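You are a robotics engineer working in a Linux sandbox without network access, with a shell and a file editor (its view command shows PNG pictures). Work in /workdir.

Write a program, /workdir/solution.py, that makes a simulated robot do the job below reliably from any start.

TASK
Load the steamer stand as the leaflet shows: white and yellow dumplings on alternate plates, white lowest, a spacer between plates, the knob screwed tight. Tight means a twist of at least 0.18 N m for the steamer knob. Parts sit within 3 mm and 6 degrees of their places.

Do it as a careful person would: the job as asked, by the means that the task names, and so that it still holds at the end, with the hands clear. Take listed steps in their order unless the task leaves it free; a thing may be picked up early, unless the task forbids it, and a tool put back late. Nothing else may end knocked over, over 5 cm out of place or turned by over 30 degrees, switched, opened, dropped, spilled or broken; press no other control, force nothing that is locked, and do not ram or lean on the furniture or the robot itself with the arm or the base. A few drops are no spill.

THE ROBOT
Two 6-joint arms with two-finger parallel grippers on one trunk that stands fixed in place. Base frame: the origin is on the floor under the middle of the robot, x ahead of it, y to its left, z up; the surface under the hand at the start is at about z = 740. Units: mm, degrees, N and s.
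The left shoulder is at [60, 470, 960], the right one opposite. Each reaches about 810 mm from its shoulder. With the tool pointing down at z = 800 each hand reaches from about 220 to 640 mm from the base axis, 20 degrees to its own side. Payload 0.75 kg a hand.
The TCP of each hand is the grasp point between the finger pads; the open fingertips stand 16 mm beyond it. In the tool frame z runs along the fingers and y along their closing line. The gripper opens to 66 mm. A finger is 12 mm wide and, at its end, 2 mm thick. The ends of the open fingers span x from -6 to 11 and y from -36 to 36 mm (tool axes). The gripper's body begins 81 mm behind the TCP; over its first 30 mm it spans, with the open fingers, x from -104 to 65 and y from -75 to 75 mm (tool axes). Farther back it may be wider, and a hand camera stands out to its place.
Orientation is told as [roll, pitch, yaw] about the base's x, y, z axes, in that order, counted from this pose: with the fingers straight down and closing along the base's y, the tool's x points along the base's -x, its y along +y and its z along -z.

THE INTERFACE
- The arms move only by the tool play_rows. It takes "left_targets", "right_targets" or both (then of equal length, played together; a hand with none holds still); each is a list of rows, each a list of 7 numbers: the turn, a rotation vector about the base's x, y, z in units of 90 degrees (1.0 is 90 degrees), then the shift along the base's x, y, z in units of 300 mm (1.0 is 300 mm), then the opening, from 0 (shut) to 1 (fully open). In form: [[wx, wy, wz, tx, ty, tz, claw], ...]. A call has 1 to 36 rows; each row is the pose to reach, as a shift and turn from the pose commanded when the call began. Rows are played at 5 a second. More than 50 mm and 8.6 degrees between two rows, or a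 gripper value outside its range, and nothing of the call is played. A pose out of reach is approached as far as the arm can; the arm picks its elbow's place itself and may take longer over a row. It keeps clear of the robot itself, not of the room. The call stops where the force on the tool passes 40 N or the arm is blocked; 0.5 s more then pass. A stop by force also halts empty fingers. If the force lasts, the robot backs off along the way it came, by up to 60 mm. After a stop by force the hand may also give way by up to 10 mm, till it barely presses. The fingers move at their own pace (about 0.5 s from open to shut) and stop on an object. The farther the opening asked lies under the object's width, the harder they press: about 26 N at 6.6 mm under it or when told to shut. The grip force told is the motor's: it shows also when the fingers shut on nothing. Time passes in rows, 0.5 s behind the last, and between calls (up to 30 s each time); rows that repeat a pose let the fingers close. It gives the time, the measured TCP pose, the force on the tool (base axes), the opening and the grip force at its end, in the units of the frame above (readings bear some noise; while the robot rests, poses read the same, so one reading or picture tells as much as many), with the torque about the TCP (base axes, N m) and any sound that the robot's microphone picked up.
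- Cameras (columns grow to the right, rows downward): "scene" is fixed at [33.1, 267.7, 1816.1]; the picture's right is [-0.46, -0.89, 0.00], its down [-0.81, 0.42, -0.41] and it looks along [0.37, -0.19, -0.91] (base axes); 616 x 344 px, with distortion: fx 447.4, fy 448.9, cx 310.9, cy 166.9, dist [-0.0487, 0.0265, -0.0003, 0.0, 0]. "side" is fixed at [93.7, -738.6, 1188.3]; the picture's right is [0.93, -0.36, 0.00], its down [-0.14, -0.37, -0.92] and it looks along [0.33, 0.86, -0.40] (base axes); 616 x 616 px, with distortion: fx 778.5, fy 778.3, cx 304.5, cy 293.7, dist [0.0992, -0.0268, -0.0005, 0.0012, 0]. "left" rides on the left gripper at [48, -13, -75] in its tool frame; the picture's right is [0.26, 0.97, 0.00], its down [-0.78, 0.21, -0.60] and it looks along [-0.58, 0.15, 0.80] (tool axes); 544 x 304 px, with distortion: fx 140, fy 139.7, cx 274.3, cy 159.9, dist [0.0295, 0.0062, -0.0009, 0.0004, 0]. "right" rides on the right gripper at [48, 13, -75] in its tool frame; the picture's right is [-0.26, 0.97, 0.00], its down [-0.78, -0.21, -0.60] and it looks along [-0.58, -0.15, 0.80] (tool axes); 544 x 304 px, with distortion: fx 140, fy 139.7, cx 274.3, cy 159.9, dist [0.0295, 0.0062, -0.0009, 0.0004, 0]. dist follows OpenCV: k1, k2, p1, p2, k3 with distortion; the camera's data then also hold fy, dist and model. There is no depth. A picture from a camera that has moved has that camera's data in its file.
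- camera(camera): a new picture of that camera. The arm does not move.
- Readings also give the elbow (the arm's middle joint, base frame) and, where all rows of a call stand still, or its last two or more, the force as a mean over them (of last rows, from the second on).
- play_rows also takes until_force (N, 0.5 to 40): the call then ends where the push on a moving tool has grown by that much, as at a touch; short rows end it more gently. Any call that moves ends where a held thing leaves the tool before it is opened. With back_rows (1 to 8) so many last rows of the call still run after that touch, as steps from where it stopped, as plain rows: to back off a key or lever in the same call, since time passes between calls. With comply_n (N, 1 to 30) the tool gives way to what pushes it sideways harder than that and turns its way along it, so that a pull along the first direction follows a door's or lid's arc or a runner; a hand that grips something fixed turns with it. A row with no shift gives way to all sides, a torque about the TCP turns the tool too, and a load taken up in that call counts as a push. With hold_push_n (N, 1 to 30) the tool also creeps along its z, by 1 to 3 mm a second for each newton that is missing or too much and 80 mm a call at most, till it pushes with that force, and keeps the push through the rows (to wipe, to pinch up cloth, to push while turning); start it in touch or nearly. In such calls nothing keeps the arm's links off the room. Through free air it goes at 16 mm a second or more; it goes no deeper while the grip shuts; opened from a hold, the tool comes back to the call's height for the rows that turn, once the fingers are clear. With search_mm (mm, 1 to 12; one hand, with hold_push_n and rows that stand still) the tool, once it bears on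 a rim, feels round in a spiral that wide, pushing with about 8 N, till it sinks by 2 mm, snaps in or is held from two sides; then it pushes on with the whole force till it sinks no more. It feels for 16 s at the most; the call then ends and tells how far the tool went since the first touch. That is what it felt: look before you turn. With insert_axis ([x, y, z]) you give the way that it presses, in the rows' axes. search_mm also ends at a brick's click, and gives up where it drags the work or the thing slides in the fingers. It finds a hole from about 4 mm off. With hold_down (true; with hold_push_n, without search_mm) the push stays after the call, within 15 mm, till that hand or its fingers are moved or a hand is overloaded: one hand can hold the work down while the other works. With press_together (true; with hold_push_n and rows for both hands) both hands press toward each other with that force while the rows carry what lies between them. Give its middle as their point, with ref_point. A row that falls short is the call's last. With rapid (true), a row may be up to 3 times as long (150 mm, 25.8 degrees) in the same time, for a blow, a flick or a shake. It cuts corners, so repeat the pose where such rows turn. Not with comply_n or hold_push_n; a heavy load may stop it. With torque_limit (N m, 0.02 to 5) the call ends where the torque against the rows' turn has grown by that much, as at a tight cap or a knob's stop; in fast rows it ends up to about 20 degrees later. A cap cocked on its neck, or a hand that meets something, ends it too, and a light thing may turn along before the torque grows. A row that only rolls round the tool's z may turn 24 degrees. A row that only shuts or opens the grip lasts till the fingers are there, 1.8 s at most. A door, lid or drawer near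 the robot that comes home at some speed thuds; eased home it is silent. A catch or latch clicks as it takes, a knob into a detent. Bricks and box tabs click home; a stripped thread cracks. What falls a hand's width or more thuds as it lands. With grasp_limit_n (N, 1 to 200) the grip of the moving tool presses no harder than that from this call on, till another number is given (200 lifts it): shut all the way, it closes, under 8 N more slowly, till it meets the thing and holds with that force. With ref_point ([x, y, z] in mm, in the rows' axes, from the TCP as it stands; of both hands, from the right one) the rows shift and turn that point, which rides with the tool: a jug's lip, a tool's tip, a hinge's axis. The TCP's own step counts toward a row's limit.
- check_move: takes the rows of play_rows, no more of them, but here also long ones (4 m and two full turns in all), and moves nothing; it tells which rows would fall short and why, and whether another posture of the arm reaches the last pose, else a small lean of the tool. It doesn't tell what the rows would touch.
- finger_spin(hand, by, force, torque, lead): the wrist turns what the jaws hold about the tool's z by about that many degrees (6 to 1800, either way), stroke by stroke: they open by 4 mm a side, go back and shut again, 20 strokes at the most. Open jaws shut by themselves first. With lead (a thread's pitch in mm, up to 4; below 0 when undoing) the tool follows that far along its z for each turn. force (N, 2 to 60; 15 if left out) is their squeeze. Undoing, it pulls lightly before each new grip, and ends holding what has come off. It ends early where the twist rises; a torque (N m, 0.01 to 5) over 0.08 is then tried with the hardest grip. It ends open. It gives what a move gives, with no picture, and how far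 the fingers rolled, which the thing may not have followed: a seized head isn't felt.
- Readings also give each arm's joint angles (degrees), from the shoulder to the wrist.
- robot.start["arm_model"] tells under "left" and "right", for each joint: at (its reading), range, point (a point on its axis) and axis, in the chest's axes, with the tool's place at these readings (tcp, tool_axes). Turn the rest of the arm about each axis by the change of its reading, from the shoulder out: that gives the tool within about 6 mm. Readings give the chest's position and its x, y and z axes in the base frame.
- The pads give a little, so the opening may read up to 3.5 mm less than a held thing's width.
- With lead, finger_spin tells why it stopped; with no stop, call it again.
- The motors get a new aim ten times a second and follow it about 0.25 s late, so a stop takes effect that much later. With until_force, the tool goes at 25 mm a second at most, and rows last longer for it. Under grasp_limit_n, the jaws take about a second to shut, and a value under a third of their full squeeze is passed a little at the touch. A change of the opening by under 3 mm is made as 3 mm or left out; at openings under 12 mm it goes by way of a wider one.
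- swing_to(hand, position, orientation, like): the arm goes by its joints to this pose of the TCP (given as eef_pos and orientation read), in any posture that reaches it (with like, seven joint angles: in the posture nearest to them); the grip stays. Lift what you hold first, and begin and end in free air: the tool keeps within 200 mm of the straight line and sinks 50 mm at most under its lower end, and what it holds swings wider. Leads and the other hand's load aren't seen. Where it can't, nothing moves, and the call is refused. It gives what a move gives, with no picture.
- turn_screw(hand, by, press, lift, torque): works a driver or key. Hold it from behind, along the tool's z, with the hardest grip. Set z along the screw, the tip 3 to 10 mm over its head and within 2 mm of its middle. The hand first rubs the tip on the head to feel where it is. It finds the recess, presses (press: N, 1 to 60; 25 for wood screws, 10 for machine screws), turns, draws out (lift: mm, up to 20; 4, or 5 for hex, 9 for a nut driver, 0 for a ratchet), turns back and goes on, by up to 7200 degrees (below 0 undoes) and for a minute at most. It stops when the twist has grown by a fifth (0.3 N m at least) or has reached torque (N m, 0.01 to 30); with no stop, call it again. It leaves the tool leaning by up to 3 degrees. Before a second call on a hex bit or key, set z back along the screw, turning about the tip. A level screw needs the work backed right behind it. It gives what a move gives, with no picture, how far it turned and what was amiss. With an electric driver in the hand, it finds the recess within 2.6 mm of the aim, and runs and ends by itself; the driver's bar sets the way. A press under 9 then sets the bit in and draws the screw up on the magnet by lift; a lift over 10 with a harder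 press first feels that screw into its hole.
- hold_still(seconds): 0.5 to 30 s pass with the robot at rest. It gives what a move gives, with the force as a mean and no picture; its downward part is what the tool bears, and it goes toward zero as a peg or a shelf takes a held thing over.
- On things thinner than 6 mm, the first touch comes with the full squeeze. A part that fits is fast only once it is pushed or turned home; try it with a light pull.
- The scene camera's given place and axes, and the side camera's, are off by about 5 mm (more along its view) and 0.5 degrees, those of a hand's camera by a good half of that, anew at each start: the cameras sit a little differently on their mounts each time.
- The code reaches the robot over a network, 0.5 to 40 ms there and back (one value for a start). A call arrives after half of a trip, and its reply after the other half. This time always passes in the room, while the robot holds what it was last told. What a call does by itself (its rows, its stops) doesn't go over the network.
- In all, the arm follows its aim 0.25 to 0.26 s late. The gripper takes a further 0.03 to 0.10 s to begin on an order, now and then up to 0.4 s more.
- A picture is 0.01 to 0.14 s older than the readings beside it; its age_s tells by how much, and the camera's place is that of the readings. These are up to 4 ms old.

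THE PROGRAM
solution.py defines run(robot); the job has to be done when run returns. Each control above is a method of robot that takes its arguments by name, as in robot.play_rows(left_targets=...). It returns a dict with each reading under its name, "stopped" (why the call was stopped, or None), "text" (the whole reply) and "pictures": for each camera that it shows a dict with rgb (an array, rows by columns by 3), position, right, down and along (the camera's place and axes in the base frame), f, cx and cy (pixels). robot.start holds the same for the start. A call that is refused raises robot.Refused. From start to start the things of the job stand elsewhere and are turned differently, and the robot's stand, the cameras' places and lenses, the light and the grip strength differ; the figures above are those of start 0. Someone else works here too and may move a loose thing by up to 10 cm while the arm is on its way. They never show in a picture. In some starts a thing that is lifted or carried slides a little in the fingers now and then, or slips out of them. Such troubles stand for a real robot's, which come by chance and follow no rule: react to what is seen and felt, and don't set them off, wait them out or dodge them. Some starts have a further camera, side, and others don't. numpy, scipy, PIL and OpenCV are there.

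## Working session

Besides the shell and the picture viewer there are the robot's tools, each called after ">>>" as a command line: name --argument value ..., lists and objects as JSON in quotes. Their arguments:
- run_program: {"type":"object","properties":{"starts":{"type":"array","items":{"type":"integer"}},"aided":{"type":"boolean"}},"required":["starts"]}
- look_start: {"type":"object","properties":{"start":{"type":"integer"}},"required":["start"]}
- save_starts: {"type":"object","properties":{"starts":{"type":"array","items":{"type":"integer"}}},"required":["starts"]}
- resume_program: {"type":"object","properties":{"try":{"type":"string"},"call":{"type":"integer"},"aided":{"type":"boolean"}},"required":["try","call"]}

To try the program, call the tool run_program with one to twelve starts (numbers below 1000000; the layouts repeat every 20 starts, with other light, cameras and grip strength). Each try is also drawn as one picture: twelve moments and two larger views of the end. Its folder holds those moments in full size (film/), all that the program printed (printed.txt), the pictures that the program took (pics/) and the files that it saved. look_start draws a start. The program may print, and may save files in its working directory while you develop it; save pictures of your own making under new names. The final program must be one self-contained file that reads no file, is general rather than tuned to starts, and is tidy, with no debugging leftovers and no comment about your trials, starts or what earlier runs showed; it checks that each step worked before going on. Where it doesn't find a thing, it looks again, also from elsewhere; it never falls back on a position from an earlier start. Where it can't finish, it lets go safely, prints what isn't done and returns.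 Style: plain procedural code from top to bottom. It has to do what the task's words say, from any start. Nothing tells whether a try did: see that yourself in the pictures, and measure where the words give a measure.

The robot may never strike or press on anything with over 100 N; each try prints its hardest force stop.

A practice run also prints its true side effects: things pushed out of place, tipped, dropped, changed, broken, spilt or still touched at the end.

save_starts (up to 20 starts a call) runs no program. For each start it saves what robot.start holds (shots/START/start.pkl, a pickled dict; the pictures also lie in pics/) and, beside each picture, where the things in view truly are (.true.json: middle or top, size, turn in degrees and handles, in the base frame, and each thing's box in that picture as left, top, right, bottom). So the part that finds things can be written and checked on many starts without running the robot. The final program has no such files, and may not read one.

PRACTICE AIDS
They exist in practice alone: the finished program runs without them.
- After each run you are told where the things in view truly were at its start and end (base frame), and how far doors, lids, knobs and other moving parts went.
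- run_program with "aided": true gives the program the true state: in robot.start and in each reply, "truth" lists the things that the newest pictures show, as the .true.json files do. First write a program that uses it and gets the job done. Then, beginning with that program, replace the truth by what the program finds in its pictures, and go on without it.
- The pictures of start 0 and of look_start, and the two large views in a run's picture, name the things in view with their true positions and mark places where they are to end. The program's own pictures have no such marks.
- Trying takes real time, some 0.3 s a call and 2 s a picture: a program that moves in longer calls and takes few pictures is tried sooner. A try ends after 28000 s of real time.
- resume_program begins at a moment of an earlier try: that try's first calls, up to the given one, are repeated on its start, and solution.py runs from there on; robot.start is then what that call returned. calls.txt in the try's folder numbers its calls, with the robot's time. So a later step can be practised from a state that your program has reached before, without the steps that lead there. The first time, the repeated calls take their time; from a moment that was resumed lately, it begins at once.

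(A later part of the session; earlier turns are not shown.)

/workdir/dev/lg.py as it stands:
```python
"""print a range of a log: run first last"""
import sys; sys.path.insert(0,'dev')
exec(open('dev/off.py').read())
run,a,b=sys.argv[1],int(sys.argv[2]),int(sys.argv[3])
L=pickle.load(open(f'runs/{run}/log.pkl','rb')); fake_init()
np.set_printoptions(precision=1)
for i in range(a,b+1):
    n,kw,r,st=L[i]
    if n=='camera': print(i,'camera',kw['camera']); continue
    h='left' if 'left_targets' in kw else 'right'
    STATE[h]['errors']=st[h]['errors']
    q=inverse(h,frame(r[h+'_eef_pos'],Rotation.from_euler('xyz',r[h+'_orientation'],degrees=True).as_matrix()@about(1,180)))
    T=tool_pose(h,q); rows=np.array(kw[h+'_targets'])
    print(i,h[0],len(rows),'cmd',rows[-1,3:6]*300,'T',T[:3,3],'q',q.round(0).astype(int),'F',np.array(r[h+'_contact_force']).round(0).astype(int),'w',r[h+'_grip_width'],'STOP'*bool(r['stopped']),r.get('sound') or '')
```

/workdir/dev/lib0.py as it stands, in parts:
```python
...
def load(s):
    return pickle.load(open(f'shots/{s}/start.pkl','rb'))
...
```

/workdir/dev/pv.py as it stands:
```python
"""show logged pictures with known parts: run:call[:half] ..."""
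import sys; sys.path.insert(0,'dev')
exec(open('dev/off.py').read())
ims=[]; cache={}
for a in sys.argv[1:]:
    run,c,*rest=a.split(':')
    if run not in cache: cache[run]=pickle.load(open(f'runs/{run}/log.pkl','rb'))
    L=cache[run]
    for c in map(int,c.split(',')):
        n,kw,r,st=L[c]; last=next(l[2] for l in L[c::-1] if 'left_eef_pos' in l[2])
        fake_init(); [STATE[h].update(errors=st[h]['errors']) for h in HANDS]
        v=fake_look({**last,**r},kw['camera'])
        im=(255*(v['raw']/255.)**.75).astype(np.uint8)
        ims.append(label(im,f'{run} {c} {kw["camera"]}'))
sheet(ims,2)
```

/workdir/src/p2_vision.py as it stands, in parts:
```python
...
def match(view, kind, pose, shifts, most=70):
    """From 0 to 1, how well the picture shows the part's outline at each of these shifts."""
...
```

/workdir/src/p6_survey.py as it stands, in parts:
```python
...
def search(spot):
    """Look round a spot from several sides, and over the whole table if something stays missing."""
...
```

```bash
cd /workdir && cut -c1-170 runs/021_start29/trace.txt | head -330 | grep -v "watch"
```

```text
  find plate (496,178,754)0.89 (306,173,754)0.87 (313,357,753)0.81 (523,405,753)0.77 (505,-306,753)0.25 (381,-284,754)0.23
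  find stand (417,-37,745)0.70
  find yellow (474,-276,756)0.97 (464,-332,756)0.97 (453,-390,756)0.96 (520,-344,756)0.95 (532,-287,756)0.94 (510,-400,757)0.69 (346,-149,756)0.32 (345,-150,756)0.31
[ 0.   0.1 -0.6 -0.7  1.5  1.7  3.8  0.4 -3.6 -0.1 -0.1 -0.3 -0.6  1.8  0.2  0.2  0.2 -0. ]
[-1.2 -0.2 -0.1  5.   0.3  2.5 -1.4  3.1 -4.9 -0.3  0.   0.1  0.6 -1.8 -0.4  0.4  0.2 -0.2]
  find knob (267,-148,753)0.91L (190,-15,765)0.22 (191,186,753)0.20L
  find spacer (243,18,750)0.76 (310,-20,749)0.71 (338,-146,749)0.61L (674,-113,749)0.34L (638,-88,748)0.32L
  find white (418,-269,756)0.76 (363,-256,755)0.74 (418,-267,756)0.67 (396,-377,756)0.57 (408,-320,756)0.55 (352,-313,756)0.55 (340,-369,756)0.41 (185,-214,756)0.23
  find white (418,-268,756)0.90 (340,-369,756)0.65 (352,-314,756)0.53 (690,-575,756)0.40 (352,-242,756)0.35 (348,-239,756)0.33 (348,-238,756)0.33 (187,-98,756)0.31
stand shift [  0. -30.  -0.] [417.63 -37.37 745.98]
== take knob 52 right head 89 tilt 47
  locate 55 right knob [ 268.82 -121.82  753.55] [0.35 0.48] yaw 54.2 score 0.93 share 0.90
Mishap: the hand is held up on its way down.
  locate 71 right stand [420.58 -36.73 739.95] [2.95 0.64] yaw 0.0 score 0.66 share 0.69
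stand shift [ -5. -30.  -0.] [420.58 -36.73 745.98]
== take knob 72 right head 88 tilt 47
  locate 74 right knob [ 268.89 -121.71  753.55] [0.07 0.11] yaw 84.7 score 0.92 share 0.87
  width 26.4
  gauge 82 [-0.68 -0.44  1.51] [ 0.02  1.46 -0.02] share 0.89 0.89 width 26.4
  gauge 85 [-0.21 -0.12  1.03] [-0.02  1.24  0.03] share 0.57 0.57 width 26.4
  set down [-0.04 -0.42  0.75]
  locate 92 right knob [ 289.34 -130.22  739.89] [ 1.6  -2.43] yaw 140.0 score 0.88 share 0.67
== take spacer 93 right head -101 tilt 10
  locate 96 right spacer [ 334.6  -157.78  749.05] [-2.09 -1.04] yaw -100.5 score 0.00 share 0.00
Mishap: the spacer is not where it should be.
  on the rod? spacer 0.004848648
  locate 107 right stand [416.55 -37.8  739.79] [-4.03 -1.07] yaw 0.0 score 0.72 share 0.76
  find spacer 
  find spacer 
  on the rod? spacer 0.018235153
  locate 137 right stand [417.36 -37.51 739.67] [0.82 0.29] yaw 0.0 score 0.68 share 0.83
  find spacer (418,-168,749)0.68 (652,94,749)0.29L (362,-552,749)0.28L (652,93,749)0.28L (652,93,749)0.27L
stand shift [-15. -15.  -0.] [417.36 -37.51 745.98]
== take spacer 138 left head -110 tilt 30
  locate 140 left spacer [309.82 -20.55 739.84] [-0.48  0.14] yaw 0.0 score 0.83 share 0.76
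  width 17.4
  gauge 146 [ 0.41 -0.35  0.02] [-0.03 -0.31 -0.02] share 0.71 0.71 width 17.4
  gauge 148 [-0.05  0.2   0.14] [0.01 0.46 0.  ] share 0.84 0.84 width 17.3
  set down [0.54 0.38 0.05]
  locate 154 left spacer [300.82  49.93 739.92] [0.53 0.62] yaw -10.0 score 0.86 share 0.81
== take stand 155 right head -0 tilt 47
  locate 157 right stand [417.61 -37.27 739.91] [0.25 0.24] yaw 0.0 score 0.58 share 0.76
  width 7.6
  locate 166 right stand [402.83 -50.65 739.93] [0.47 1.86] yaw 0.0 score 0.66 share 0.80
  locate 169 left stand [402.7  -50.84 739.95] [-0.13 -0.18] yaw 0.0 score 0.57 share 0.71
== take plate 171 left head -140 tilt 47
  locate 172 left plate [306.37 173.64 740.04] [-0.06 -0.1 ] yaw 116.9 score 0.95 share 0.96
  width 18.2
  gauge 178 [ 0.27 -0.17 -0.05] [-0.01 -0.    0.14] share 0.94 0.94 width 18.2
  gauge 182 [-0.19 -0.08  0.25] [ 1.45 -0.04 -1.34] share 0.96 0.96 width 18.2
  in 189 [ 0.1   0.11 -0.63]
  in 190 [ 0.31 -0.02  0.26]
  in 196 [ 0.33 -0.07  0.29]
  locate 200 left plate [402.6  -50.87 749.28] [-0.09 -0.04] yaw 170.3 score 0.92 share 0.97
  seen plate 0.92
  locate 203 right plate [402.53 -50.97 749.23] [-0.07 -0.09] yaw 170.3 score 0.92 share 0.95
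== take spacer 205 right head 10 tilt 47
  locate 207 right spacer [ 418.44 -168.22  739.87] [-0.02  0.5 ] yaw 0.0 score 0.87 share 0.82
  width 17.7
  gauge 213 [ 0.33  0.07 -0.36] [-0.03 -0.56 -0.03] share 0.98 0.98 width 17.7
  gauge 216 [0.1  0.   0.42] [-0.03  0.67 -0.03] share 0.88 0.88 width 17.7
  in 220 [ 0.28 -0.1   0.46]
  in 221 [-0.04  0.3   0.01]
  in 226 [0.44 0.23 1.17]
  locate 230 right plate [402.67 -50.79 749.24] [0.13 0.18] yaw 170.2 score 0.94 share 0.98
  seen spacer 0.07
== take white 231 right head -60 tilt 30
  locate 233 right white [ 365.5  -253.19  742.84] [1.84 3.02] yaw 0.0 score 0.58 share 0.75
  width 28.1
  gauge 239 [-0.61 -0.18 -0.43] [-0.02  0.02 -0.01] share 0.53 0.53 width 28.5
  gauge 243 [ 0.03 -0.37  0.38] [-0.02  0.   -0.01] share 0.62 0.62 width 28.5
  locate 243 right plate [402.35 -50.63 749.13] [-0.32  0.16] yaw 170.3 score 0.84 share 0.92
  set down [0.98 0.14 0.75]
  locate 249 right white [360.64 -44.39 752.74] [ 0.67 -1.04] yaw 60.0 score 0.96 share 1.00
  locate 249 right plate [402.5  -50.49 749.16] [0.15 0.14] yaw 171.1 score 0.89 share 0.93
  off by [ 0.63 -0.52]
== take white 250 right head 120 tilt 30
  locate 253 right white [ 419.19 -267.24  743.91] [0.56 2.45] yaw -0.0 score 0.67 share 0.82
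  width 29.0
  gauge 259 [0.42 0.28 1.73] [ 0.   -0.02  0.  ] share 0.60 0.68 width 28.8
  gauge 261 [ 0.09  0.4  -0.37] [0.01 0.01 0.01] share 0.65 0.54 width 28.8
  locate 261 right plate [402.52 -51.11 749.26] [ 0.03 -0.62] yaw 171.0 score 0.86 share 0.89
  set down [-0.22  0.55 -0.12]
  locate 267 right white [415.31 -92.28 752.74] [-2.64 -1.04] yaw -20.1 score 0.96 share 1.00
  locate 267 right plate [402.74 -51.2  749.15] [ 0.22 -0.09] yaw 167.9 score 0.87 share 0.92
  off by [-0.65 -0.16]
== take white 268 right head 180 tilt 0
  locate 269 right white [ 407.21 -321.85  743.11] [-1.24 -1.25] yaw -0.0 score 0.93 share 1.00
  width 26.7
  gauge 275 [ 0.29  0.65 -1.58] [ 0.02 -0.01  0.  ] share 0.59 0.59 width 27.9
  gauge 279 [-0.68 -0.45  0.58] [-0.03  0.01 -0.  ] share 0.64 0.63 width 27.9
  locate 279 right plate [403.09 -51.19 749.38] [0.35 0.01] yaw 168.1 score 0.81 share 0.84
  set down [0.73 0.46 2.24]
  locate 288 right white [434.25 -18.65 752.69] [2.43 0.55] yaw 30.2 score 0.92 share 0.63
  locate 288 right plate [402.78 -51.07 749.42] [-0.31  0.13] yaw 167.8 score 0.86 share 0.86
  off by [2.6  0.55]
== take white 289 left head -70 tilt 30
  locate 293 left white [433.59 -18.21 752.74] [-0.65  0.44] yaw 30.2 score 0.96 share 1.00
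  width 29.6
  gauge 299 [ 0.55 -1.38 -2.11] [-0.08  0.01 -0.04] share 0.65 0.69 width 29.6
  gauge 301 [-1.33 -2.9  -0.76] [-0.14  0.02 -0.08] share 0.50 0.59 width 29.6
  locate 301 left plate [402.78 -50.36 749.11] [-0.    0.71] yaw 167.7 score 0.85 share 0.84
  set down [ 0.64 -0.71  2.08]
  locate 307 left white [428.33 -21.31 752.73] [-3.38 -2.75] yaw 29.9 score 0.83 share 0.83
  locate 307 left plate [402.65 -50.43 749.02] [-0.13 -0.07] yaw 170.6 score 0.93 share 0.96
  off by [-1.61 -4.11]
== take white 308 left head -70 tilt 30
  locate 311 left white [428.35 -21.13 752.74] [0.01 0.18] yaw 29.9 score 0.85 share 0.85
  width 28.2
  gauge 320 [-2.7   0.41  2.39] [ 0.03 -0.01  0.01] share 0.41 0.57 width 28.5
  gauge 322 [-0.2   0.1   0.27] [0.01 0.01 0.01] share 0.60 0.60 width 28.5
  locate 322 left plate [402.41 -50.62 749.13] [-0.24 -0.19] yaw 173.9 score 0.93 share 0.95
  set down [ 0.81 -0.82  1.38]
  locate 330 left white [428.67 -17.43 752.74] [ 0.94 -1.56] yaw 33.3 score 0.96 share 1.00
  locate 330 left plate [402.72 -50.78 749.17] [ 0.31 -0.16] yaw 173.9 score 0.96 share 0.96
  off by [ 0.62 -1.4 ]
  locate 334 left plate [402.98 -50.75 749.31] [0.26 0.03] yaw 173.8 score 0.94 share 0.97
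== take plate 336 left head 10 tilt 47
  locate 338 left plate [496.63 178.96 740.05] [-0.02  0.31] yaw 25.1 score 0.82 share 0.94
  width 17.1
  gauge 344 [-0.37 -0.1  -0.42] [ 3.51  0.49 -3.39] share 0.95 0.95 width 17.1
  gauge 347 [ 0.48 -0.1  -0.94] [ 0.22 -0.71  0.21] share 0.84 0.84 width 17.1
  in 352 [0.31 0.06 0.9 ]
  in 353 [-0.12 -0.2   0.88]
  in 358 [ 0.19 -0.22  0.44]
  locate 362 left plate [402.83 -50.98 791.26] [-0.16 -0.23] yaw -5.7 score 0.93 share 0.97
  seen plate 0.93
  locate 365 right plate [402.4  -51.38 791.29] [-0.42 -0.4 ] yaw -5.6 score 0.93 share 0.98
== take spacer 367 right head 80 tilt 20
  locate 369 right spacer [300.64  49.75 739.99] [-0.18 -0.19] yaw -10.0 score 0.97 share 1.00
  width 17.8
  gauge 375 [ 0.11  0.02 -1.57] [ 0.04 -2.88  0.02] share 0.83 0.83 width 17.8
  gauge 378 [-0.55  0.02 -0.28] [ 0.06 -1.87  0.03] share 0.95 0.95 width 17.8
  in 382 [-0.31 -1.   -2.16]
  in 383 [ 0.71 -0.33  0.72]
  in 387 [0.53 0.38 0.73]
  locate 391 right plate [402.69 -51.32 791.3 ] [0.29 0.06] yaw -5.6 score 0.90 share 0.95
  seen spacer 0.38
== take yellow 392 right head 100 tilt 37
  locate 394 right yellow [ 474.1  -276.56  743.55] [0.22 0.01] yaw 0.0 score 0.96 share 1.00
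  width 28.5
  gauge 400 [0.79 0.53 0.38] [ 0.03 -0.02  0.02] share 0.59 0.62 width 28.6
  gauge 402 [-0.19 -0.12  0.14] [ 0.   -0.01  0.  ] share 0.60 0.60 width 28.6
  locate 402 right plate [402.74 -51.37 791.25] [ 0.05 -0.06] yaw -5.8 score 0.68 share 0.86
  set down [0.13 0.01 0.25]
  locate 408 right yellow [444.7  -56.37 794.74] [-0.81 -0.67] yaw -0.2 score 0.95 share 1.00
  locate 408 right plate [402.27 -51.47 791.07] [-0.47 -0.1 ] yaw -6.5 score 0.86 share 0.92
  off by [-0.29 -0.05]
== take yellow 409 right head -40 tilt 37
  locate 412 right yellow [ 532.38 -286.59  743.33] [-0.18  0.31] yaw 0.0 score 0.96 share 1.00
  width 27.9
  gauge 418 [-0.48  0.35  0.54] [ 0.02 -0.01  0.02] share 0.62 0.62 width 28.2
  gauge 422 [-0.08  0.2   0.15] [ 0.01 -0.    0.01] share 0.62 0.62 width 28.2
  locate 422 right plate [402.58 -51.16 791.41] [0.31 0.31] yaw -6.4 score 0.75 share 0.90
  set down [-0.18 -0.04  0.18]
  locate 428 right yellow [384.89 -11.14 794.75] [-0.46  0.62] yaw 50.1 score 0.96 share 1.00
  locate 428 right plate [402.47 -50.68 791.41] [-0.11  0.48] yaw -6.5 score 0.86 share 0.85
  off by [-0.4   0.12]
== take yellow 429 right head -60 tilt 20
  locate 432 right yellow [ 463.61 -332.48  743.55] [-0.13 -0.03] yaw 0.0 score 0.96 share 1.00
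  width 28.2
  gauge 438 [-0.37  0.7   0.32] [ 0.04 -0.    0.01] share 0.63 0.63 width 28.7
  gauge 442 [ 0.04  0.04 -0.1 ] [ 0.01 -0.01  0.  ] share 0.57 0.57 width 28.7
  locate 442 right plate [402.53 -50.83 791.44] [ 0.06 -0.15] yaw -6.7 score 0.84 share 0.91
  set down [ 0.36  0.54 -0.7 ]
  locate 448 right yellow [375.72 -85.98 794.75] [-1.09 -0.68] yaw 49.7 score 0.95 share 0.98
  locate 448 right plate [402.71 -50.55 791.41] [0.18 0.28] yaw -9.4 score 0.85 share 0.88
  off by [ 0.28 -2.18]
== take yellow 449 right head -0 tilt 20
  locate 452 right yellow [375.88 -86.09 794.74] [ 0.15 -0.11] yaw 49.7 score 0.95 share 1.00
  width 27.9
  gauge 458 [ 0.44 -0.5   0.18] [-0.02  0.01 -0.01] share 0.62 0.62 width 28.8
  gauge 460 [-0.04 -0.09  0.03] [-0.    0.01 -0.  ] share 0.64 0.64 width 28.8
  locate 460 right plate [403.13 -50.06 791.37] [0.42 0.49] yaw -9.4 score 0.82 share 0.89
  set down [ 0.36 -0.29  0.42]
  locate 468 right yellow [375.7  -85.05 794.75] [-0.1  -1.79] yaw 49.9 score 0.95 share 1.00
  locate 468 right plate [402.53 -50.72 791.42] [-0.6  -0.66] yaw -9.4 score 0.83 share 0.89
  off by [ 0.44 -1.09]
  locate 472 left plate [403.27 -51.12 791.29] [ 0.74 -0.41] yaw -9.3 score 0.96 share 0.98
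== take plate 474 left head 90 tilt 47
  locate 476 left plate [313.71 358.15 739.89] [-0.37  0.1 ] yaw 53.4 score 0.77 share 0.84
  width 18.0
  gauge 482 [ 0.08 -0.19 -0.63] [-0.2   0.67  0.11] share 0.86 0.86 width 18.0
  gauge 486 [ 0.21 -0.03 -0.33] [ 0.24 -0.56 -0.36] share 0.95 0.95 width 18.0
  in 493 [0.71 0.57 0.89]
  in 494 [ 1.4  -0.27  7.17]
  in 496 [0.99 0.69 1.22]
  in 500 [0.32 0.26 0.49]
  locate 504 left plate [403.   -50.97 833.31] [-0.27  0.16] yaw -62.0 score 0.95 share 0.97
  seen plate 0.95
stagger -4.172607163476414
== take plate 505 right head 20 tilt 30
  locate 507 right plate [402.51 -51.23 833.23] [-0.49 -0.26] yaw -62.0 score 0.92 share 0.97
  width 18.0
  locate 516 right plate [402.86 -51.11 833.18] [0.35 0.11] yaw -66.0 score 0.92 share 0.93
  locate 519 left plate [402.93 -51.34 833.22] [ 0.08 -0.23] yaw -66.0 score 0.95 share 0.97
== take spacer 521 left head -130 tilt 37
  locate 523 left spacer [243.42  17.79 739.96] [ 0.09 -0.66] yaw 0.0 score 0.91 share 0.92
  width 17.3
  gauge 529 [ 0.56 -0.1   0.67] [-0.08  3.7  -0.05] share 0.95 0.95 width 17.3
  gauge 532 [-0.16  0.47 -0.48] [ 0.08 -3.08  0.06] share 0.52 0.51 width 17.3
  in 539 [-0.83 -0.47  0.5 ]
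  in 540 [-0.72 -0.37  1.21]
  in 544 [0.33 0.06 0.26]
  locate 548 left plate [402.97 -51.09 833.16] [0.03 0.25] yaw -66.0 score 0.94 share 0.96
  seen spacer 0.28
== take white 549 right head 140 tilt 30
  locate 551 right white [ 351.56 -315.85  743.04] [-0.85 -2.13] yaw 0.0 score 0.75 share 0.74
  width 28.3
  gauge 558 [ 1.14 -0.9  -1.59] [-0.03  0.03 -0.02] share 0.75 0.72 width 28.4
  gauge 560 [-1.48  0.64  2.59] [ 0.02 -0.01  0.01] share 0.59 0.70 width 28.4
  locate 560 right plate [402.82 -51.46 833.33] [-0.15 -0.36] yaw -66.1 score 0.84 share 0.86
  set down [-0.66  0.36 -0.41]
  locate 566 right white [417.88 -91.25 836.74] [-2.34 -0.47] yaw -40.2 score 0.96 share 1.00
  locate 566 right plate [402.86 -51.46 833.3 ] [0.04 0.  ] yaw -69.2 score 0.87 share 0.92
  off by [-0.24  0.41]
== take white 567 right head 120 tilt 30
  locate 568 right white [ 396.84 -379.88  743.44] [ 0.07 -2.1 ] yaw -0.0 score 0.70 share 0.77
  width 27.8
  gauge 574 [ 0.54 -0.4   0.19] [-0.03 -0.   -0.02] share 0.71 0.66 width 28.2
  gauge 578 [ 0.06 -0.19  0.15] [-0.01  0.   -0.01] share 0.56 0.56 width 28.2
  locate 578 right plate [402.38 -51.14 833.43] [-0.48  0.32] yaw -68.9 score 0.51 share 0.88
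  set down [-0.38  0.05  0.33]
  locate 584 right white [429.03 -17.4  836.75] [-0.34  0.27] yaw -59.7 score 0.96 share 1.00
  locate 584 right plate [402.6  -50.78 833.28] [0.22 0.35] yaw -68.3 score 0.88 share 0.89
  off by [-0.25 -0.34]
== take white 585 right head -110 tilt 30
  locate 588 right white [ 338.96 -370.08  743.55] [-1.76 -0.98] yaw 0.0 score 0.68 share 0.72
  width 28.2
  gauge 594 [-1.06  0.14  0.41] [0.01 0.01 0.  ] share 0.63 0.63 width 29.8
  gauge 597 [-0.68  0.23  0.77] [0.01 0.   0.  ] share 0.53 0.53 width 29.8
  locate 597 right plate [403.05 -50.71 833.38] [0.45 0.07] yaw -68.4 score 0.94 share 0.98
  set down [-0.14  0.42  0.43]
  locate 603 right white [360.07 -44.38 836.74] [-0.44  0.09] yaw 110.0 score 0.97 share 1.00
  locate 603 right plate [402.79 -50.73 833.44] [-0.26 -0.02] yaw -68.3 score 0.95 share 0.99
  off by [-0.18  0.13]
  locate 607 left plate [403.33 -51.09 833.31] [ 0.53 -0.36] yaw -68.3 score 0.98 share 0.98
== take plate 609 left head 60 tilt 47
  locate 610 left plate [522.99 405.49 740.22] [-0.44  0.45] yaw 89.3 score 0.73 share 0.86
  width 17.1
  gauge 616 [ 0.35  0.09 -1.07] [-3.38  0.18  3.18] share 0.94 0.96 width 17.1
  gauge 619 [ 0.27 -0.32 -0.55] [-0.14 -0.26  0.17] share 0.90 0.90 width 17.1
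  in 626 [-0.47 -0.73  1.54]
  in 627 [ 0.32 -1.17  8.49]
  in 629 [ 0.17 -0.21  1.38]
  in 632 [-0.    0.37  1.36]
  locate 636 left plate [403.06 -51.12 875.22] [-0.27 -0.03] yaw -5.9 score 0.93 share 0.94
  seen plate 0.93
== take yellow 637 right head -50 tilt 37
  locate 639 right yellow [ 520.22 -344.25  743.62] [-0.35  0.11] yaw -0.0 score 0.96 share 1.00
  width 27.4
  gauge 645 [-0.48 -0.83  0.13] [-0.03 -0.01 -0.03] share 0.75 0.75 width 28.1
  gauge 648 [-0.12  0.11  0.02] [ 0.   -0.02  0.  ] share 0.72 0.72 width 28.1
  locate 648 right plate [402.17 -50.87 875.33] [-0.89  0.26] yaw -5.8 score 0.47 share 0.85
  set down [0.08 0.33 0.13]
  locate 654 right yellow [445.27 -55.78 878.75] [ 0.32 -0.58] yaw 60.2 score 0.96 share 1.00
  locate 654 right plate [402.6  -51.16 875.23] [ 0.43 -0.29] yaw -6.1 score 0.85 share 0.95
  off by [-0.1  -0.07]
== take yellow 655 right head -70 tilt 37
  locate 657 right yellow [ 453.34 -390.06  743.74] [-0.21  0.32] yaw -0.0 score 0.96 share 1.00
  width 26.6
  gauge 663 [0.12 0.63 1.55] [ 0.04 -0.03  0.03] share 0.72 0.70 width 27.7
  gauge 667 [-0.12 -0.02  0.23] [ 0.01 -0.02  0.01] share 0.68 0.68 width 27.7
  locate 667 right plate [402.91 -51.36 875.32] [ 0.3 -0.2] yaw -5.9 score 0.81 share 0.98
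  set down [ 0.11 -0.01  0.55]
  locate 673 right yellow [385.26 -11.89 878.75] [-0.09  0.21] yaw 90.2 score 0.96 share 1.00
  locate 673 right plate [402.86 -51.35 875.33] [-0.04  0.01] yaw -5.9 score 0.95 share 0.96
  off by [-0.07  0.2 ]
== take yellow 674 right head -60 tilt 20
  locate 676 right yellow [ 509.94 -400.31  744.03] [ 0.22 -0.42] yaw -0.0 score 0.96 share 1.00
  width 30.8
  gauge 683 [0.24 0.32 0.66] [ 0.01 -0.    0.  ] share 0.84 0.84 width 30.8
  gauge 685 [ 0.11 -0.08 -0.24] [-0.01 -0.   -0.  ] share 0.74 0.74 width 30.8
  locate 685 right plate [402.72 -50.89 875.25] [-0.15  0.46] yaw -6.0 score 0.95 share 1.00
  set down [-0.51 -0.    0.11]
  locate 691 right yellow [376.68 -85.15 878.75] [-0.75  0.52] yaw 59.9 score 0.95 share 1.00
  locate 691 right plate [402.75 -50.85 875.32] [0.03 0.04] yaw -6.0 score 0.94 share 0.99
  off by [-0.77  0.47]
== take knob 692 right head 0 tilt 0
  locate 694 right knob [ 288.81 -131.13  739.94] [-0.53 -0.91] yaw 140.0 score 0.79 share 0.79
  width 26.3
  gauge 700 [ 0.36 -0.16  1.42] [-0.01  0.76  0.  ] share 0.81 0.81 width 26.3
  gauge 703 [ 0.12 -0.14  0.56] [ 0.06  0.92 -0.  ] share 0.79 0.79 width 26.3
  locate 703 right plate [402.59 -51.29 875.23] [-0.16 -0.45] yaw -5.9 score 0.93 share 0.94
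  knob on [-0.33  0.29  2.42] [ 0.2  -0.29 31.11]
  pressed [-0.43  0.09 -0.6 ]
  locate 710 right plate [403.05 -52.34 875.18] [ 0.46 -1.05] yaw -7.0 score 0.92 share 0.89
  depth 711 [403.07 -52.04 875.25] 0.8354430379746836
  rolled [ 0.86 -1.02 -1.38]
  pull [-0.84 -1.31 -1.85]
  depth 713 [402.   -54.32 879.36] 0.8333333333333334
  locate 719 right plate [403.97 -53.66 875.34] [ 0.92 -1.32] yaw -5.1 score 0.93 share 0.92
  screwed 105 0.06 0.00 [404.41 -53.28 935.75] [11.5, 14.9, 11.6] 26.4
  screwed 210 0.05 -0.00 [404.89 -53.88 935.3 ] [-3.5, -4.9, 0.6] 26.4
  screwed 311 0.04 -0.01 [404.58 -54.18 934.79] [4.8, 6.4, 8.5] 26.4
  locate 734 right plate [403.73 -54.1  875.31] [-0.24 -0.44] yaw -5.1 score 0.93 share 0.89
  screwed 416 0.06 0.00 [403.97 -54.29 934.26] [3.0, 4.0, 11.2] 26.5
  screwed 521 -0.00 -0.06 [403.86 -53.99 933.94] [-10.6, -14.7, 1.2] 26.5
  screwed 622 0.03 -0.02 [404.18 -53.68 933.59] [4.3, 3.7, 9.3] 26.5
  locate 749 right plate [403.45 -53.88 875.18] [-0.27  0.23] yaw -5.0 score 0.93 share 0.92
  screwed 727 -0.00 -0.04 [403.77 -53.79 936.38] [7.0, 9.9, 16.7] 26.4
  screwed 832 0.06 0.02 [404.07 -54.09 936.17] [4.0, 4.9, 12.5] 26.4
  screwed 932 0.07 0.01 [403.97 -54.09 935.77] [-0.1, 0.4, 9.6] 26.4
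  locate 765 right plate [403.24 -53.77 875.21] [-0.21  0.11] yaw -5.3 score 0.95 share 0.90
  screwed 1037 0.05 -0.00 [403.77 -53.6  934.14] [-5.3, -6.3, 7.5] 26.3
  screwed 1142 0.05 -0.00 [404.67 -53.92 933.99] [5.2, 5.2, 13.4] 26.3
  screwed 1242 0.06 0.01 [403.85 -54.29 933.43] [-1.8, -3.5, 9.1] 26.3
  locate 780 right plate [403.34 -54.06 875.18] [ 0.1  -0.29] yaw -5.3 score 0.94 share 0.92
  screwed 1347 0.06 0.01 [403.59 -53.47 934.25] [-3.5, -3.3, 8.3] 26.4
  screwed 1452 0.02 -0.03 [405.09 -54.09 933.75] [4.1, 4.0, 11.8] 26.4
  screwed 1476 0.06 0.01 [404.98 -54.39 933.65] [7.8, 8.7, 15.8] 26.4
  screwed 1500 0.04 -0.02 [404.77 -54.59 933.64] [-4.2, -4.9, 7.7] 26.4
  screwed 1524 0.02 -0.03 [404.37 -54.48 933.56] [-6.6, -8.0, 5.9] 26.4
  screwed 1548 0.04 -0.01 [403.86 -54.57 933.46] [-6.2, -9.3, 6.2] 26.4
  locate 796 right plate [403.74 -53.81 875.4 ] [0.4  0.25] yaw -5.2 score 0.94 share 0.91
  screwed 1572 0.04 -0.01 [403.98 -53.87 934.92] [-1.3, -1.1, 11.3] 26.3
```

```bash
cd /workdir && cat > dev/rot.py <<'E'
import sys,re,glob,numpy as np
for f in sorted(sum([glob.glob(f'runs/{a}*/trace.txt') for a in sys.argv[1:]],[])):
    t=open(f).read()
    out=[]
    for blk in t.split('== take ')[1:]:
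        if not blk.startswith(('white','yellow')): continue
        hd=re.match(r'(\w+) (\d+) (\w+) head (\S+) tilt (\S+)',blk)
        pl=re.findall(r'locate \d+ \w+ plate \[\s*(\S+)\s+(\S+).*yaw (\S+)',blk)
        dl=re.findall(r'locate \d+ \w+ (?:white|yellow) \[\s*(\S+)\s+(\S+).*yaw (\S+)',blk)
        sd=re.search(r'set down \[(.*)\]',blk); off=re.search(r'off by \[(.*)\]',blk)
        if len(pl)<2 or len(dl)<2 or not off: continue
        head=float(hd[4])+float(dl[-1][2])-float(dl[0][2])
        rad=np.degrees(np.arctan2(float(dl[-1][1])-float(pl[0][1]),float(dl[-1][0])-float(pl[0][0])))
        m=np.array(sd[1].split(),float); side=m[0]*-np.sin(np.radians(head))+m[1]*np.cos(np.radians(head))
        out.append((float(pl[1][2])-float(pl[0][2]),hd[1][0],hd[2],hd[3][0],hd[5],(head-rad)%360-180,side,m[2],np.hypot(*np.array(off[1].split(),float))))
    print(f,len(out))
    for o in out:
        if abs(o[0])>1 or o[-1]>1.5: print('   dyaw %5.1f %s %s %s tilt %s rel %4.0f side %.1f z %.1f off %.1f'%o)
E
python dev/rot.py 020 021; grep -n -B6 -A3 Mishap runs/021_start37/trace.txt | cut -c1-150 | head -90
```

```text
runs/020_start20/trace.txt 3
   dyaw   0.0 w 168 r tilt 42 rel  -71 side -1.4 z 0.2 off 1.6
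runs/020_start21/trace.txt 0
runs/020_start23/trace.txt 14
   dyaw  -0.5 w 168 r tilt 0 rel  -19 side 0.3 z -0.0 off 2.9
   dyaw  -1.3 w 236 r tilt 30 rel   23 side 1.9 z -1.1 off 1.9
   dyaw  -0.1 w 255 r tilt 30 rel   19 side -0.8 z -0.2 off 1.5
   dyaw  -2.4 y 343 r tilt 30 rel  -55 side 1.4 z -0.3 off 0.6
   dyaw   0.8 y 384 r tilt 20 rel  -26 side 0.6 z 0.9 off 1.6
runs/020_start24/trace.txt 13
   dyaw   0.0 y 326 r tilt 42 rel  -80 side -0.8 z 1.0 off 1.9
   dyaw  -1.1 y 342 r tilt 42 rel  -78 side -0.0 z 1.2 off 0.5
   dyaw  -0.2 y 580 r tilt 30 rel -159 side -0.1 z 1.8 off 1.8
   dyaw   1.4 y 601 r tilt 37 rel   81 side -0.0 z 0.3 off 0.8
   dyaw  -4.4 y 620 r tilt 20 rel  -46 side 0.6 z 0.6 off 0.8
runs/021_start20/trace.txt 13
   dyaw  -0.1 w 117 r tilt 37 rel  -81 side -0.7 z 1.7 off 2.1
   dyaw   4.9 y 327 l tilt 20 rel   50 side -1.0 z 0.1 off 1.7
runs/021_start21/trace.txt 9
   dyaw  -2.5 w 151 r tilt 30 rel  -50 side -0.8 z 1.0 off 1.8
   dyaw   4.1 w 435 r tilt 20 rel  100 side -0.3 z 0.8 off 1.4
   dyaw  -1.2 w 454 r tilt 30 rel  -50 side 0.3 z 0.6 off 1.2
runs/021_start22/trace.txt 11
   dyaw  -1.9 w 168 r tilt 37 rel  -78 side 0.7 z 0.9 off 0.4
   dyaw  -2.0 y 306 r tilt 20 rel   -6 side -0.9 z 0.7 off 1.3
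   dyaw   2.4 y 389 r tilt 0 rel -155 side -0.4 z 1.3 off 1.3
   dyaw   1.5 y 411 r tilt 30 rel   10 side 0.2 z 0.4 off 1.0
   dyaw   1.1 w 506 r tilt 37 rel  172 side -0.3 z 0.2 off 0.5
   dyaw   1.8 w 549 r tilt 37 rel  -80 side -1.1 z 1.3 off 1.4
   dyaw   1.2 y 643 r tilt 30 rel -147 side -1.0 z -0.7 off 1.0
runs/021_start29/trace.txt 15
   dyaw  -3.1 w 250 r tilt 30 rel   -7 side 0.1 z -0.1 off 0.7
   dyaw  -0.3 w 268 r tilt 0 rel  -16 side -0.0 z 2.2 off 2.7
   dyaw   2.9 w 289 l tilt 30 rel   61 side 0.4 z 2.1 off 4.4
   dyaw   0.0 w 308 l tilt 30 rel   62 side 0.4 z 1.4 off 1.5
   dyaw  -2.7 y 429 r tilt 20 rel  -63 side 0.6 z -0.7 off 2.2
   dyaw  -3.1 w 549 r tilt 30 rel  -11 side 0.6 z -0.4 off 0.5
runs/021_start30/trace.txt 1
   dyaw  -1.2 w 185 r tilt 42 rel  -78 side -0.8 z -1.1 off 1.1
runs/021_start37/trace.txt 1
   dyaw  -3.4 w 273 r tilt 20 rel  -46 side 0.7 z 0.9 off 0.7
49-  locate 145 right spacer [ 397.4  -174.77  749.  ] [-0.33 -1.52] yaw 90.5 score 0.47 share 0.31
50-  width 17.6
51-  gauge 152 [-1.96  1.    0.74] [-0.   -0.84  0.02] share 0.52 0.60 width 17.6
52-  gauge 154 [-0.52  0.21  0.37] [-0.   -0.5   0.02] share 0.52 0.52 width 17.6
53-  set down [0.41 0.19 1.37]
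54-  locate 160 right spacer [ 403.3  -175.52  749.01] [ 5.56 -1.87] yaw 97.4 score 0.46 share 0.27
55:Mishap: the spacer could not be set upright.
56-  locate 171 right stand [560.69 -20.09 740.49] [-4.75 -2.46] yaw 0.0 score 0.63 share 0.74
57-stand shift [-145.  -30.   -0.] [560.69 -20.09 746.46]
58-== take spacer 172 right head -173 tilt 10
59-  locate 173 right spacer [ 399.77 -175.71  749.01] [-3.53 -0.19] yaw 98.7 score 0.47 share 0.26
60-  width 17.4
61-  gauge 179 [-1.81  0.14  0.32] [-0.01 -1.55  0.03] share 0.59 0.67 width 17.4
62-  gauge 181 [-0.75  0.72  1.09] [-0.01 -1.03  0.02] share 0.59 0.57 width 17.4
63-  set down [ 0.56 -0.29  0.8 ]
64-  locate 187 right spacer [ 407.89 -188.06  749.  ] [ 4.51 -1.24] yaw 90.9 score 0.43 share 0.29
65:Mishap: the spacer is not where it should be.
66-  on the rod? spacer -0.0006147738
67-  locate 198 right stand [569.93 -13.69 740.42] [9.25 6.4 ] yaw 0.0 score 0.61 share 0.70
68-  find spacer (395,-187,750)0.62
--
113-  locate 297 right white [ 531.79 -156.74  743.74] [-1.29  2.19] yaw -0.0 score 0.80 share 0.89
114-  width 30.7
115-  gauge 303 [ 0.1   0.33 -0.58] [0.02 0.02 0.01] share 0.81 0.81 width 30.7
116-  gauge 305 [-0.06 -0.33 -0.03] [-0.01  0.01 -0.01] share 0.79 0.79 width 30.5
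117-  set down [-1.69 -0.02  0.4 ]
118-  locate 314 right white [ 411.29 -219.75  740.04] [-1.78 -0.82] yaw 40.0 score 0.95 share 1.00
119:Mishap: no hand gets at the white dumpling.
120-  locate 325 right plate [418.84 -51.93 749.42] [0.48 0.16] yaw -52.9 score 0.92 share 0.93
121-== take white 326 right head -70 tilt 20
122-  locate 327 right white [ 411.69 -220.08  740.03] [ 0.4  -0.33] yaw 40.0 score 0.95 share 0.97
123-  width 30.8
124-  gauge 334 [ 0.08 -0.67 -1.18] [-0.03  0.01 -0.01] share 0.76 0.78 width 30.8
125-  gauge 336 [ 0.11 -0.12 -0.22] [-0.01  0.02 -0.  ] share 0.69 0.69 width 30.8
126-  set down [-0.12  0.53  0.78]
127-  locate 345 right white [ 409.16 -220.16  740.04] [-2.13 -0.41] yaw 40.0 score 0.95 share 0.96
128:Mishap: no hand gets at the white dumpling.
129-  locate 356 right plate [419.14 -51.47 749.61] [0.3  0.45] yaw -52.9 score 0.92 share 0.92
130:Mishap: no hand gets at the white dumpling.
131-  locate 367 right plate [418.5  -51.79 749.39] [-0.64 -0.32] yaw -52.9 score 0.88 share 0.91
132:Mishap: no hand gets at the white dumpling.
133-Not done: the knob is not tight. Still to go on the stand: 3 x plate, 6 x yellow dumpling, 1 x knob, 2 x spacer, 5 x white dumpling
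```

```bash
cd /workdir && python dev/lg.py 021_start29 261 267; python dev/lg.py 021_start29 442 448;  python dev/lg.py 021_start29 55 62
```

```text
261 camera right
262 r 3 cmd [ -4.7  -2.9 -28.3] T [417.4 -99.4 794.4] q [38 39 91 35 44 86] F [2 0 4] w 28.8  
263 r 3 cmd [  4.    3.7 -10.1] T [418.4 -98.2 781.5] q [38 40 91 36 42 84] F [-9 -8  5] w 28.8  
264 r 3 cmd [-0.1  0.1 -6.1] T [418.3 -97.5 774.9] q [38 41 91 37 42 84] F [-9 -8  5] w 28.8  
265 r 3 cmd [0. 0. 0.] T [417.9 -97.2 774.7] q [38 41 91 37 42 84] F [-9 -7  5] w 37.8  
266 r 3 cmd [ 3.5  2.9 64.8] T [418.2 -96.4 820.1] q [38 36 90 33 46 89] F [-1 -1 -7] w 37.8  
267 camera right
442 camera right
443 r 3 cmd [ -0.7   0.7 -26. ] T [373.4 -84.5 837.9] q [  60   33   89  -29   53 -100] F [2 2 4] w 28.7  
444 r 3 cmd [ -0.7   0.5 -13.9] T [372.3 -83.5 824.2] q [ 60  34  89 -30  52 -99] F [0 2 4] w 28.7  
445 r 3 cmd [ 0.3 -0.4 -5.9] T [372.5 -83.2 817.8] q [ 60  35  90 -30  51 -98] F [3 5 5] w 28.7  
446 r 3 cmd [0. 0. 0.] T [371.5 -82.9 817. ] q [ 60  35  90 -30  51 -99] F [0 1 3] w 38.5  
447 r 3 cmd [ 2.2  5.8 67.3] T [372.1 -81.6 865.4] q [  60   30   87  -28   56 -102] F [-1 -2 -7] w 38.5  
448 camera right
55 camera right
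56 r 3 cmd [ -1.9   1.9 -22.2] T [ 267.4 -154.4  780.8] q [ 42  25 139 114  37  17] F [-4 -6  7] w 42.0  
57 r 3 cmd [  0.2  -0.2 -14. ] T [ 267.4 -154.4  780.8] q [ 42  25 139 114  37  17] F [-4 -5  8] w 42.0  
58 r 3 cmd [ -0.1  -0.  -13.1] T [ 267.4 -154.4  780.8] q [ 42  25 139 114  37  17] F [-4 -5  7] w 42.0  
59 r 3 cmd [ -0.5   0.2 -13.1] T [ 267.4 -154.4  780.8] q [ 42  25 139 114  37  17] F [-4 -5  7] w 42.0  
60 r 3 cmd [ -0.5   0.2 -13.1] T [ 267.4 -154.4  780.8] q [ 42  25 139 114  37  17] F [-3 -5  6] w 42.0  
61 r 13 cmd [  9.2  -3.3 200. ] T [ 266.8 -153.3  973.3] q [ 43  -9 131  52  38  91] F [ 1  0 -8] w 42.0  
62 r 26 cmd [ 123.1 -249.7   38.9] T [ 379.5 -394.4 1012.8] q [ 12  -5 105   0  80 -75] F [-10  -2  -5] w 66.0  
```

```bash
cd /workdir && python - <<'E'
import pickle,glob,re,collections
L=pickle.load(open('runs/021_start29/log.pkl','rb'))
print(L[57][2]['text'][:900]); print(L[57][2].keys())
for f in sorted(glob.glob('runs/02[01]*/log.pkl')):
    L=pickle.load(open(f,'rb'))
    for i,(n,kw,r,st) in enumerate(L):
        if n=='play_rows':
            t=r['text'].split('clock')[0].strip().replace('\n',' ')
            if not re.fullmatch(r'[Pp]layed \d+ of \d+ rows?\.?',t): 
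                print(f[5:16],i,t[:200]) if len(t)>40 else 0
E
```

```text
clock: 169.8
left_eef_pos: [380.6, 400.2, 1011.3]
left_orientation: [0.0, -0.2, -87.2]
left_contact_force: [12.5, -3.0, 3.0]
left_ft_torque: [0.08, 0.37, -0.02]
left_grip_width: 66.0
left_grasp_force: 0.1
left_joint angles: [12.2, -5.1, 0.0, 105.3, 0.1, 79.8, -75.0]
left_elbow: [91.9, 463.0, 1264.0]
right_eef_pos: [248.8, -152.6, 775.3]
right_orientation: [3.9, 44.9, -81.6]
right_contact_force: [-4.1, -5.0, 7.7]
right_ft_torque: [-0.4, -0.1, -0.02]
right_grip_width: 42.0
right_grasp_force: 0.1
right_joint angles: [42.0, 25.5, 0.0, 138.9, 113.6, 36.8, 16.5]
right_elbow: [196.2, -347.9, 1205.0]
right hand out of reach, approached as far as the arm can: row 1 (row 1: the arm would meet the robot's body; short by 7.0 mm and 0.0 degrees)
right joints allow a turn about the tool's z of: [0.0, 0.0]
chest position: [-0.1, 0.1, 960.0]
chest axes: [[1.0, 0.0, 0.0], [0.0, 1.0, 0.0], [0.0, 0.0, 1.0]
dict_keys(['stopped', 'text', 'clock', 'left_eef_pos', 'left_orientation', 'left_contact_force', 'left_ft_torque', 'left_grip_width', 'left_grasp_force', 'left_joint angles', 'left_elbow', 'right_eef_pos', 'right_orientation', 'right_contact_force', 'right_ft_torque', 'right_grip_width', 'right_grasp_force', 'right_joint angles', 'right_elbow', 'right hand out of reach, approached as far as the arm can', "right joints allow a turn about the tool's z of", 'chest position', 'chest axes', 'pictures'])
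```

```bash
cd /workdir && sed -n 1,48p runs/021_start37/trace.txt | cut -c1-150; python dev/pv.py 021_start37:145,160,187,152
```

```text
  find plate (418,170,754)0.95 (420,350,754)0.89 (597,164,754)0.83 (625,358,753)0.36 (512,-230,753)0.27
  find stand (566,-15,746)0.72
  find yellow (591,-153,756)0.95 (593,-210,756)0.94 (595,-270,756)0.93 (651,-151,756)0.91 (651,-210,756)0.90 (652,-268,756)0.85 (456,-73,756)0.38 (455
[-0.2 -0.1 -0.2  2.9 -1.3  0.4 -0.1  0.6 -0.8  0.1 -0.1 -0.1  0.  -0.3  1.2  0.1  0.   0. ]
[-0.2  0.1  0.  -2.5  2.4  1.9  3.7 -0.6  0.1  0.2  0.1 -0.  -0.   0.3  0.5 -0.2 -0.1 -0. ]
  find plate 
  find knob (367,-106,765)0.78 (292,-11,753)0.24L (292,26,753)0.21L
  find spacer (357,13,750)0.77 (452,17,750)0.71 (460,-71,749)0.57L (848,-107,748)0.20L (807,-82,748)0.19L
  find white (533,-270,756)0.59 (533,-158,756)0.56 (473,-159,757)0.54 (469,-277,756)0.48 (533,-212,756)0.44 (471,-217,756)0.42 (473,-215,756)0.39 (669
  find plate (632,355,753)0.64 (512,-237,753)0.23
  find white (479,-217,756)0.58 (471,-217,756)0.52 (476,-271,756)0.48 (533,-212,756)0.47 (532,-212,756)0.47 (364,-100,756)0.46 (573,-559,756)0.37 (475
stand shift [-155.  -25.   -0.] [565.44 -17.63 746.46]
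== take knob 52 right head -20 tilt 42
  locate 54 right knob [ 365.4  -109.16  739.9 ] [-1.85 -2.4 ] yaw 0.0 score 0.94 share 1.00
  width 26.5
  gauge 60 [ 0.2  -0.29  0.43] [-0.04  1.   -0.03] share 1.00 1.00 width 26.5
  gauge 64 [ 0.15 -0.13  0.32] [-0.02  0.56 -0.01] share 0.92 0.92 width 26.5
  set down [-0.2   0.61  1.73]
  locate 72 right knob [366.56  73.1  740.01] [-0.7  -0.13] yaw 50.0 score 0.92 share 1.00
== take spacer 73 left head -90 tilt 20
  locate 75 left spacer [358.67  13.02 740.15] [ 0.72 -0.14] yaw 0.0 score 0.96 share 0.93
  width 17.5
  gauge 81 [ 0.34 -0.13 -0.67] [-0.01 -2.14 -0.01] share 0.87 0.84 width 17.5
  gauge 83 [-0.35  0.04 -0.38] [-0.01 -1.48 -0.01] share 0.83 0.83 width 17.5
  set down [0.47 0.08 0.74]
  locate 89 left spacer [408.12  71.69 739.93] [ 0.17 -1.47] yaw -0.0 score 0.97 share 0.95
== take spacer 90 left head -70 tilt 30
  locate 91 left spacer [452.24  18.03 740.01] [0.24 0.48] yaw 0.0 score 0.62 share 0.72
  width 17.9
  gauge 97 [ 0.78  0.03 -0.15] [-0.03  1.47 -0.02] share 0.85 0.85 width 17.9
  gauge 99 [ 0.2  -0.08 -0.04] [-0.04  0.23 -0.02] share 0.71 0.71 width 17.9
  set down [-0.05 -1.56  1.37]
  locate 106 left spacer [501.33  95.9  739.98] [-0.68 -1.65] yaw 0.0 score 0.77 share 0.77
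== take spacer 107 right head 99 tilt 20
  locate 109 right spacer [459.73 -81.1  749.16] [-2.51  0.58] yaw 99.1 score 0.50 share 0.24
  width 17.8
  gauge 118 [-4.07  0.24  2.88] [ 0.01 -3.04 -0.03] share 0.25 0.46 width 17.8
  gauge 120 [-0.48  0.24 -0.22] [ 0.01 -0.33 -0.03] share 0.43 0.46 width 17.8
  set down [-0.22 -0.31 -0.31]
  locate 126 right spacer [ 399.8  -172.14  748.99] [-0.9  -0.34] yaw 93.8 score 0.52 share 0.25
== take spacer 127 right head -176 tilt 10
  locate 128 right spacer [ 399.2  -173.59  749.  ] [-0.6  -1.45] yaw 91.5 score 0.44 share 0.31
  width 17.8
  gauge 134 [-1.7   0.47  0.67] [-0.01 -1.56  0.03] share 0.57 0.55 width 17.8
  gauge 136 [-0.36  0.39  0.5 ] [-0.   -0.13  0.02] share 0.54 0.54 width 17.8
  set down [0.43 0.66 1.78]
  locate 143 right spacer [ 397.73 -173.25  749.  ] [-2.1  -0.44] yaw 92.3 score 0.46 share 0.32
== take spacer 144 right head -178 tilt 10
```

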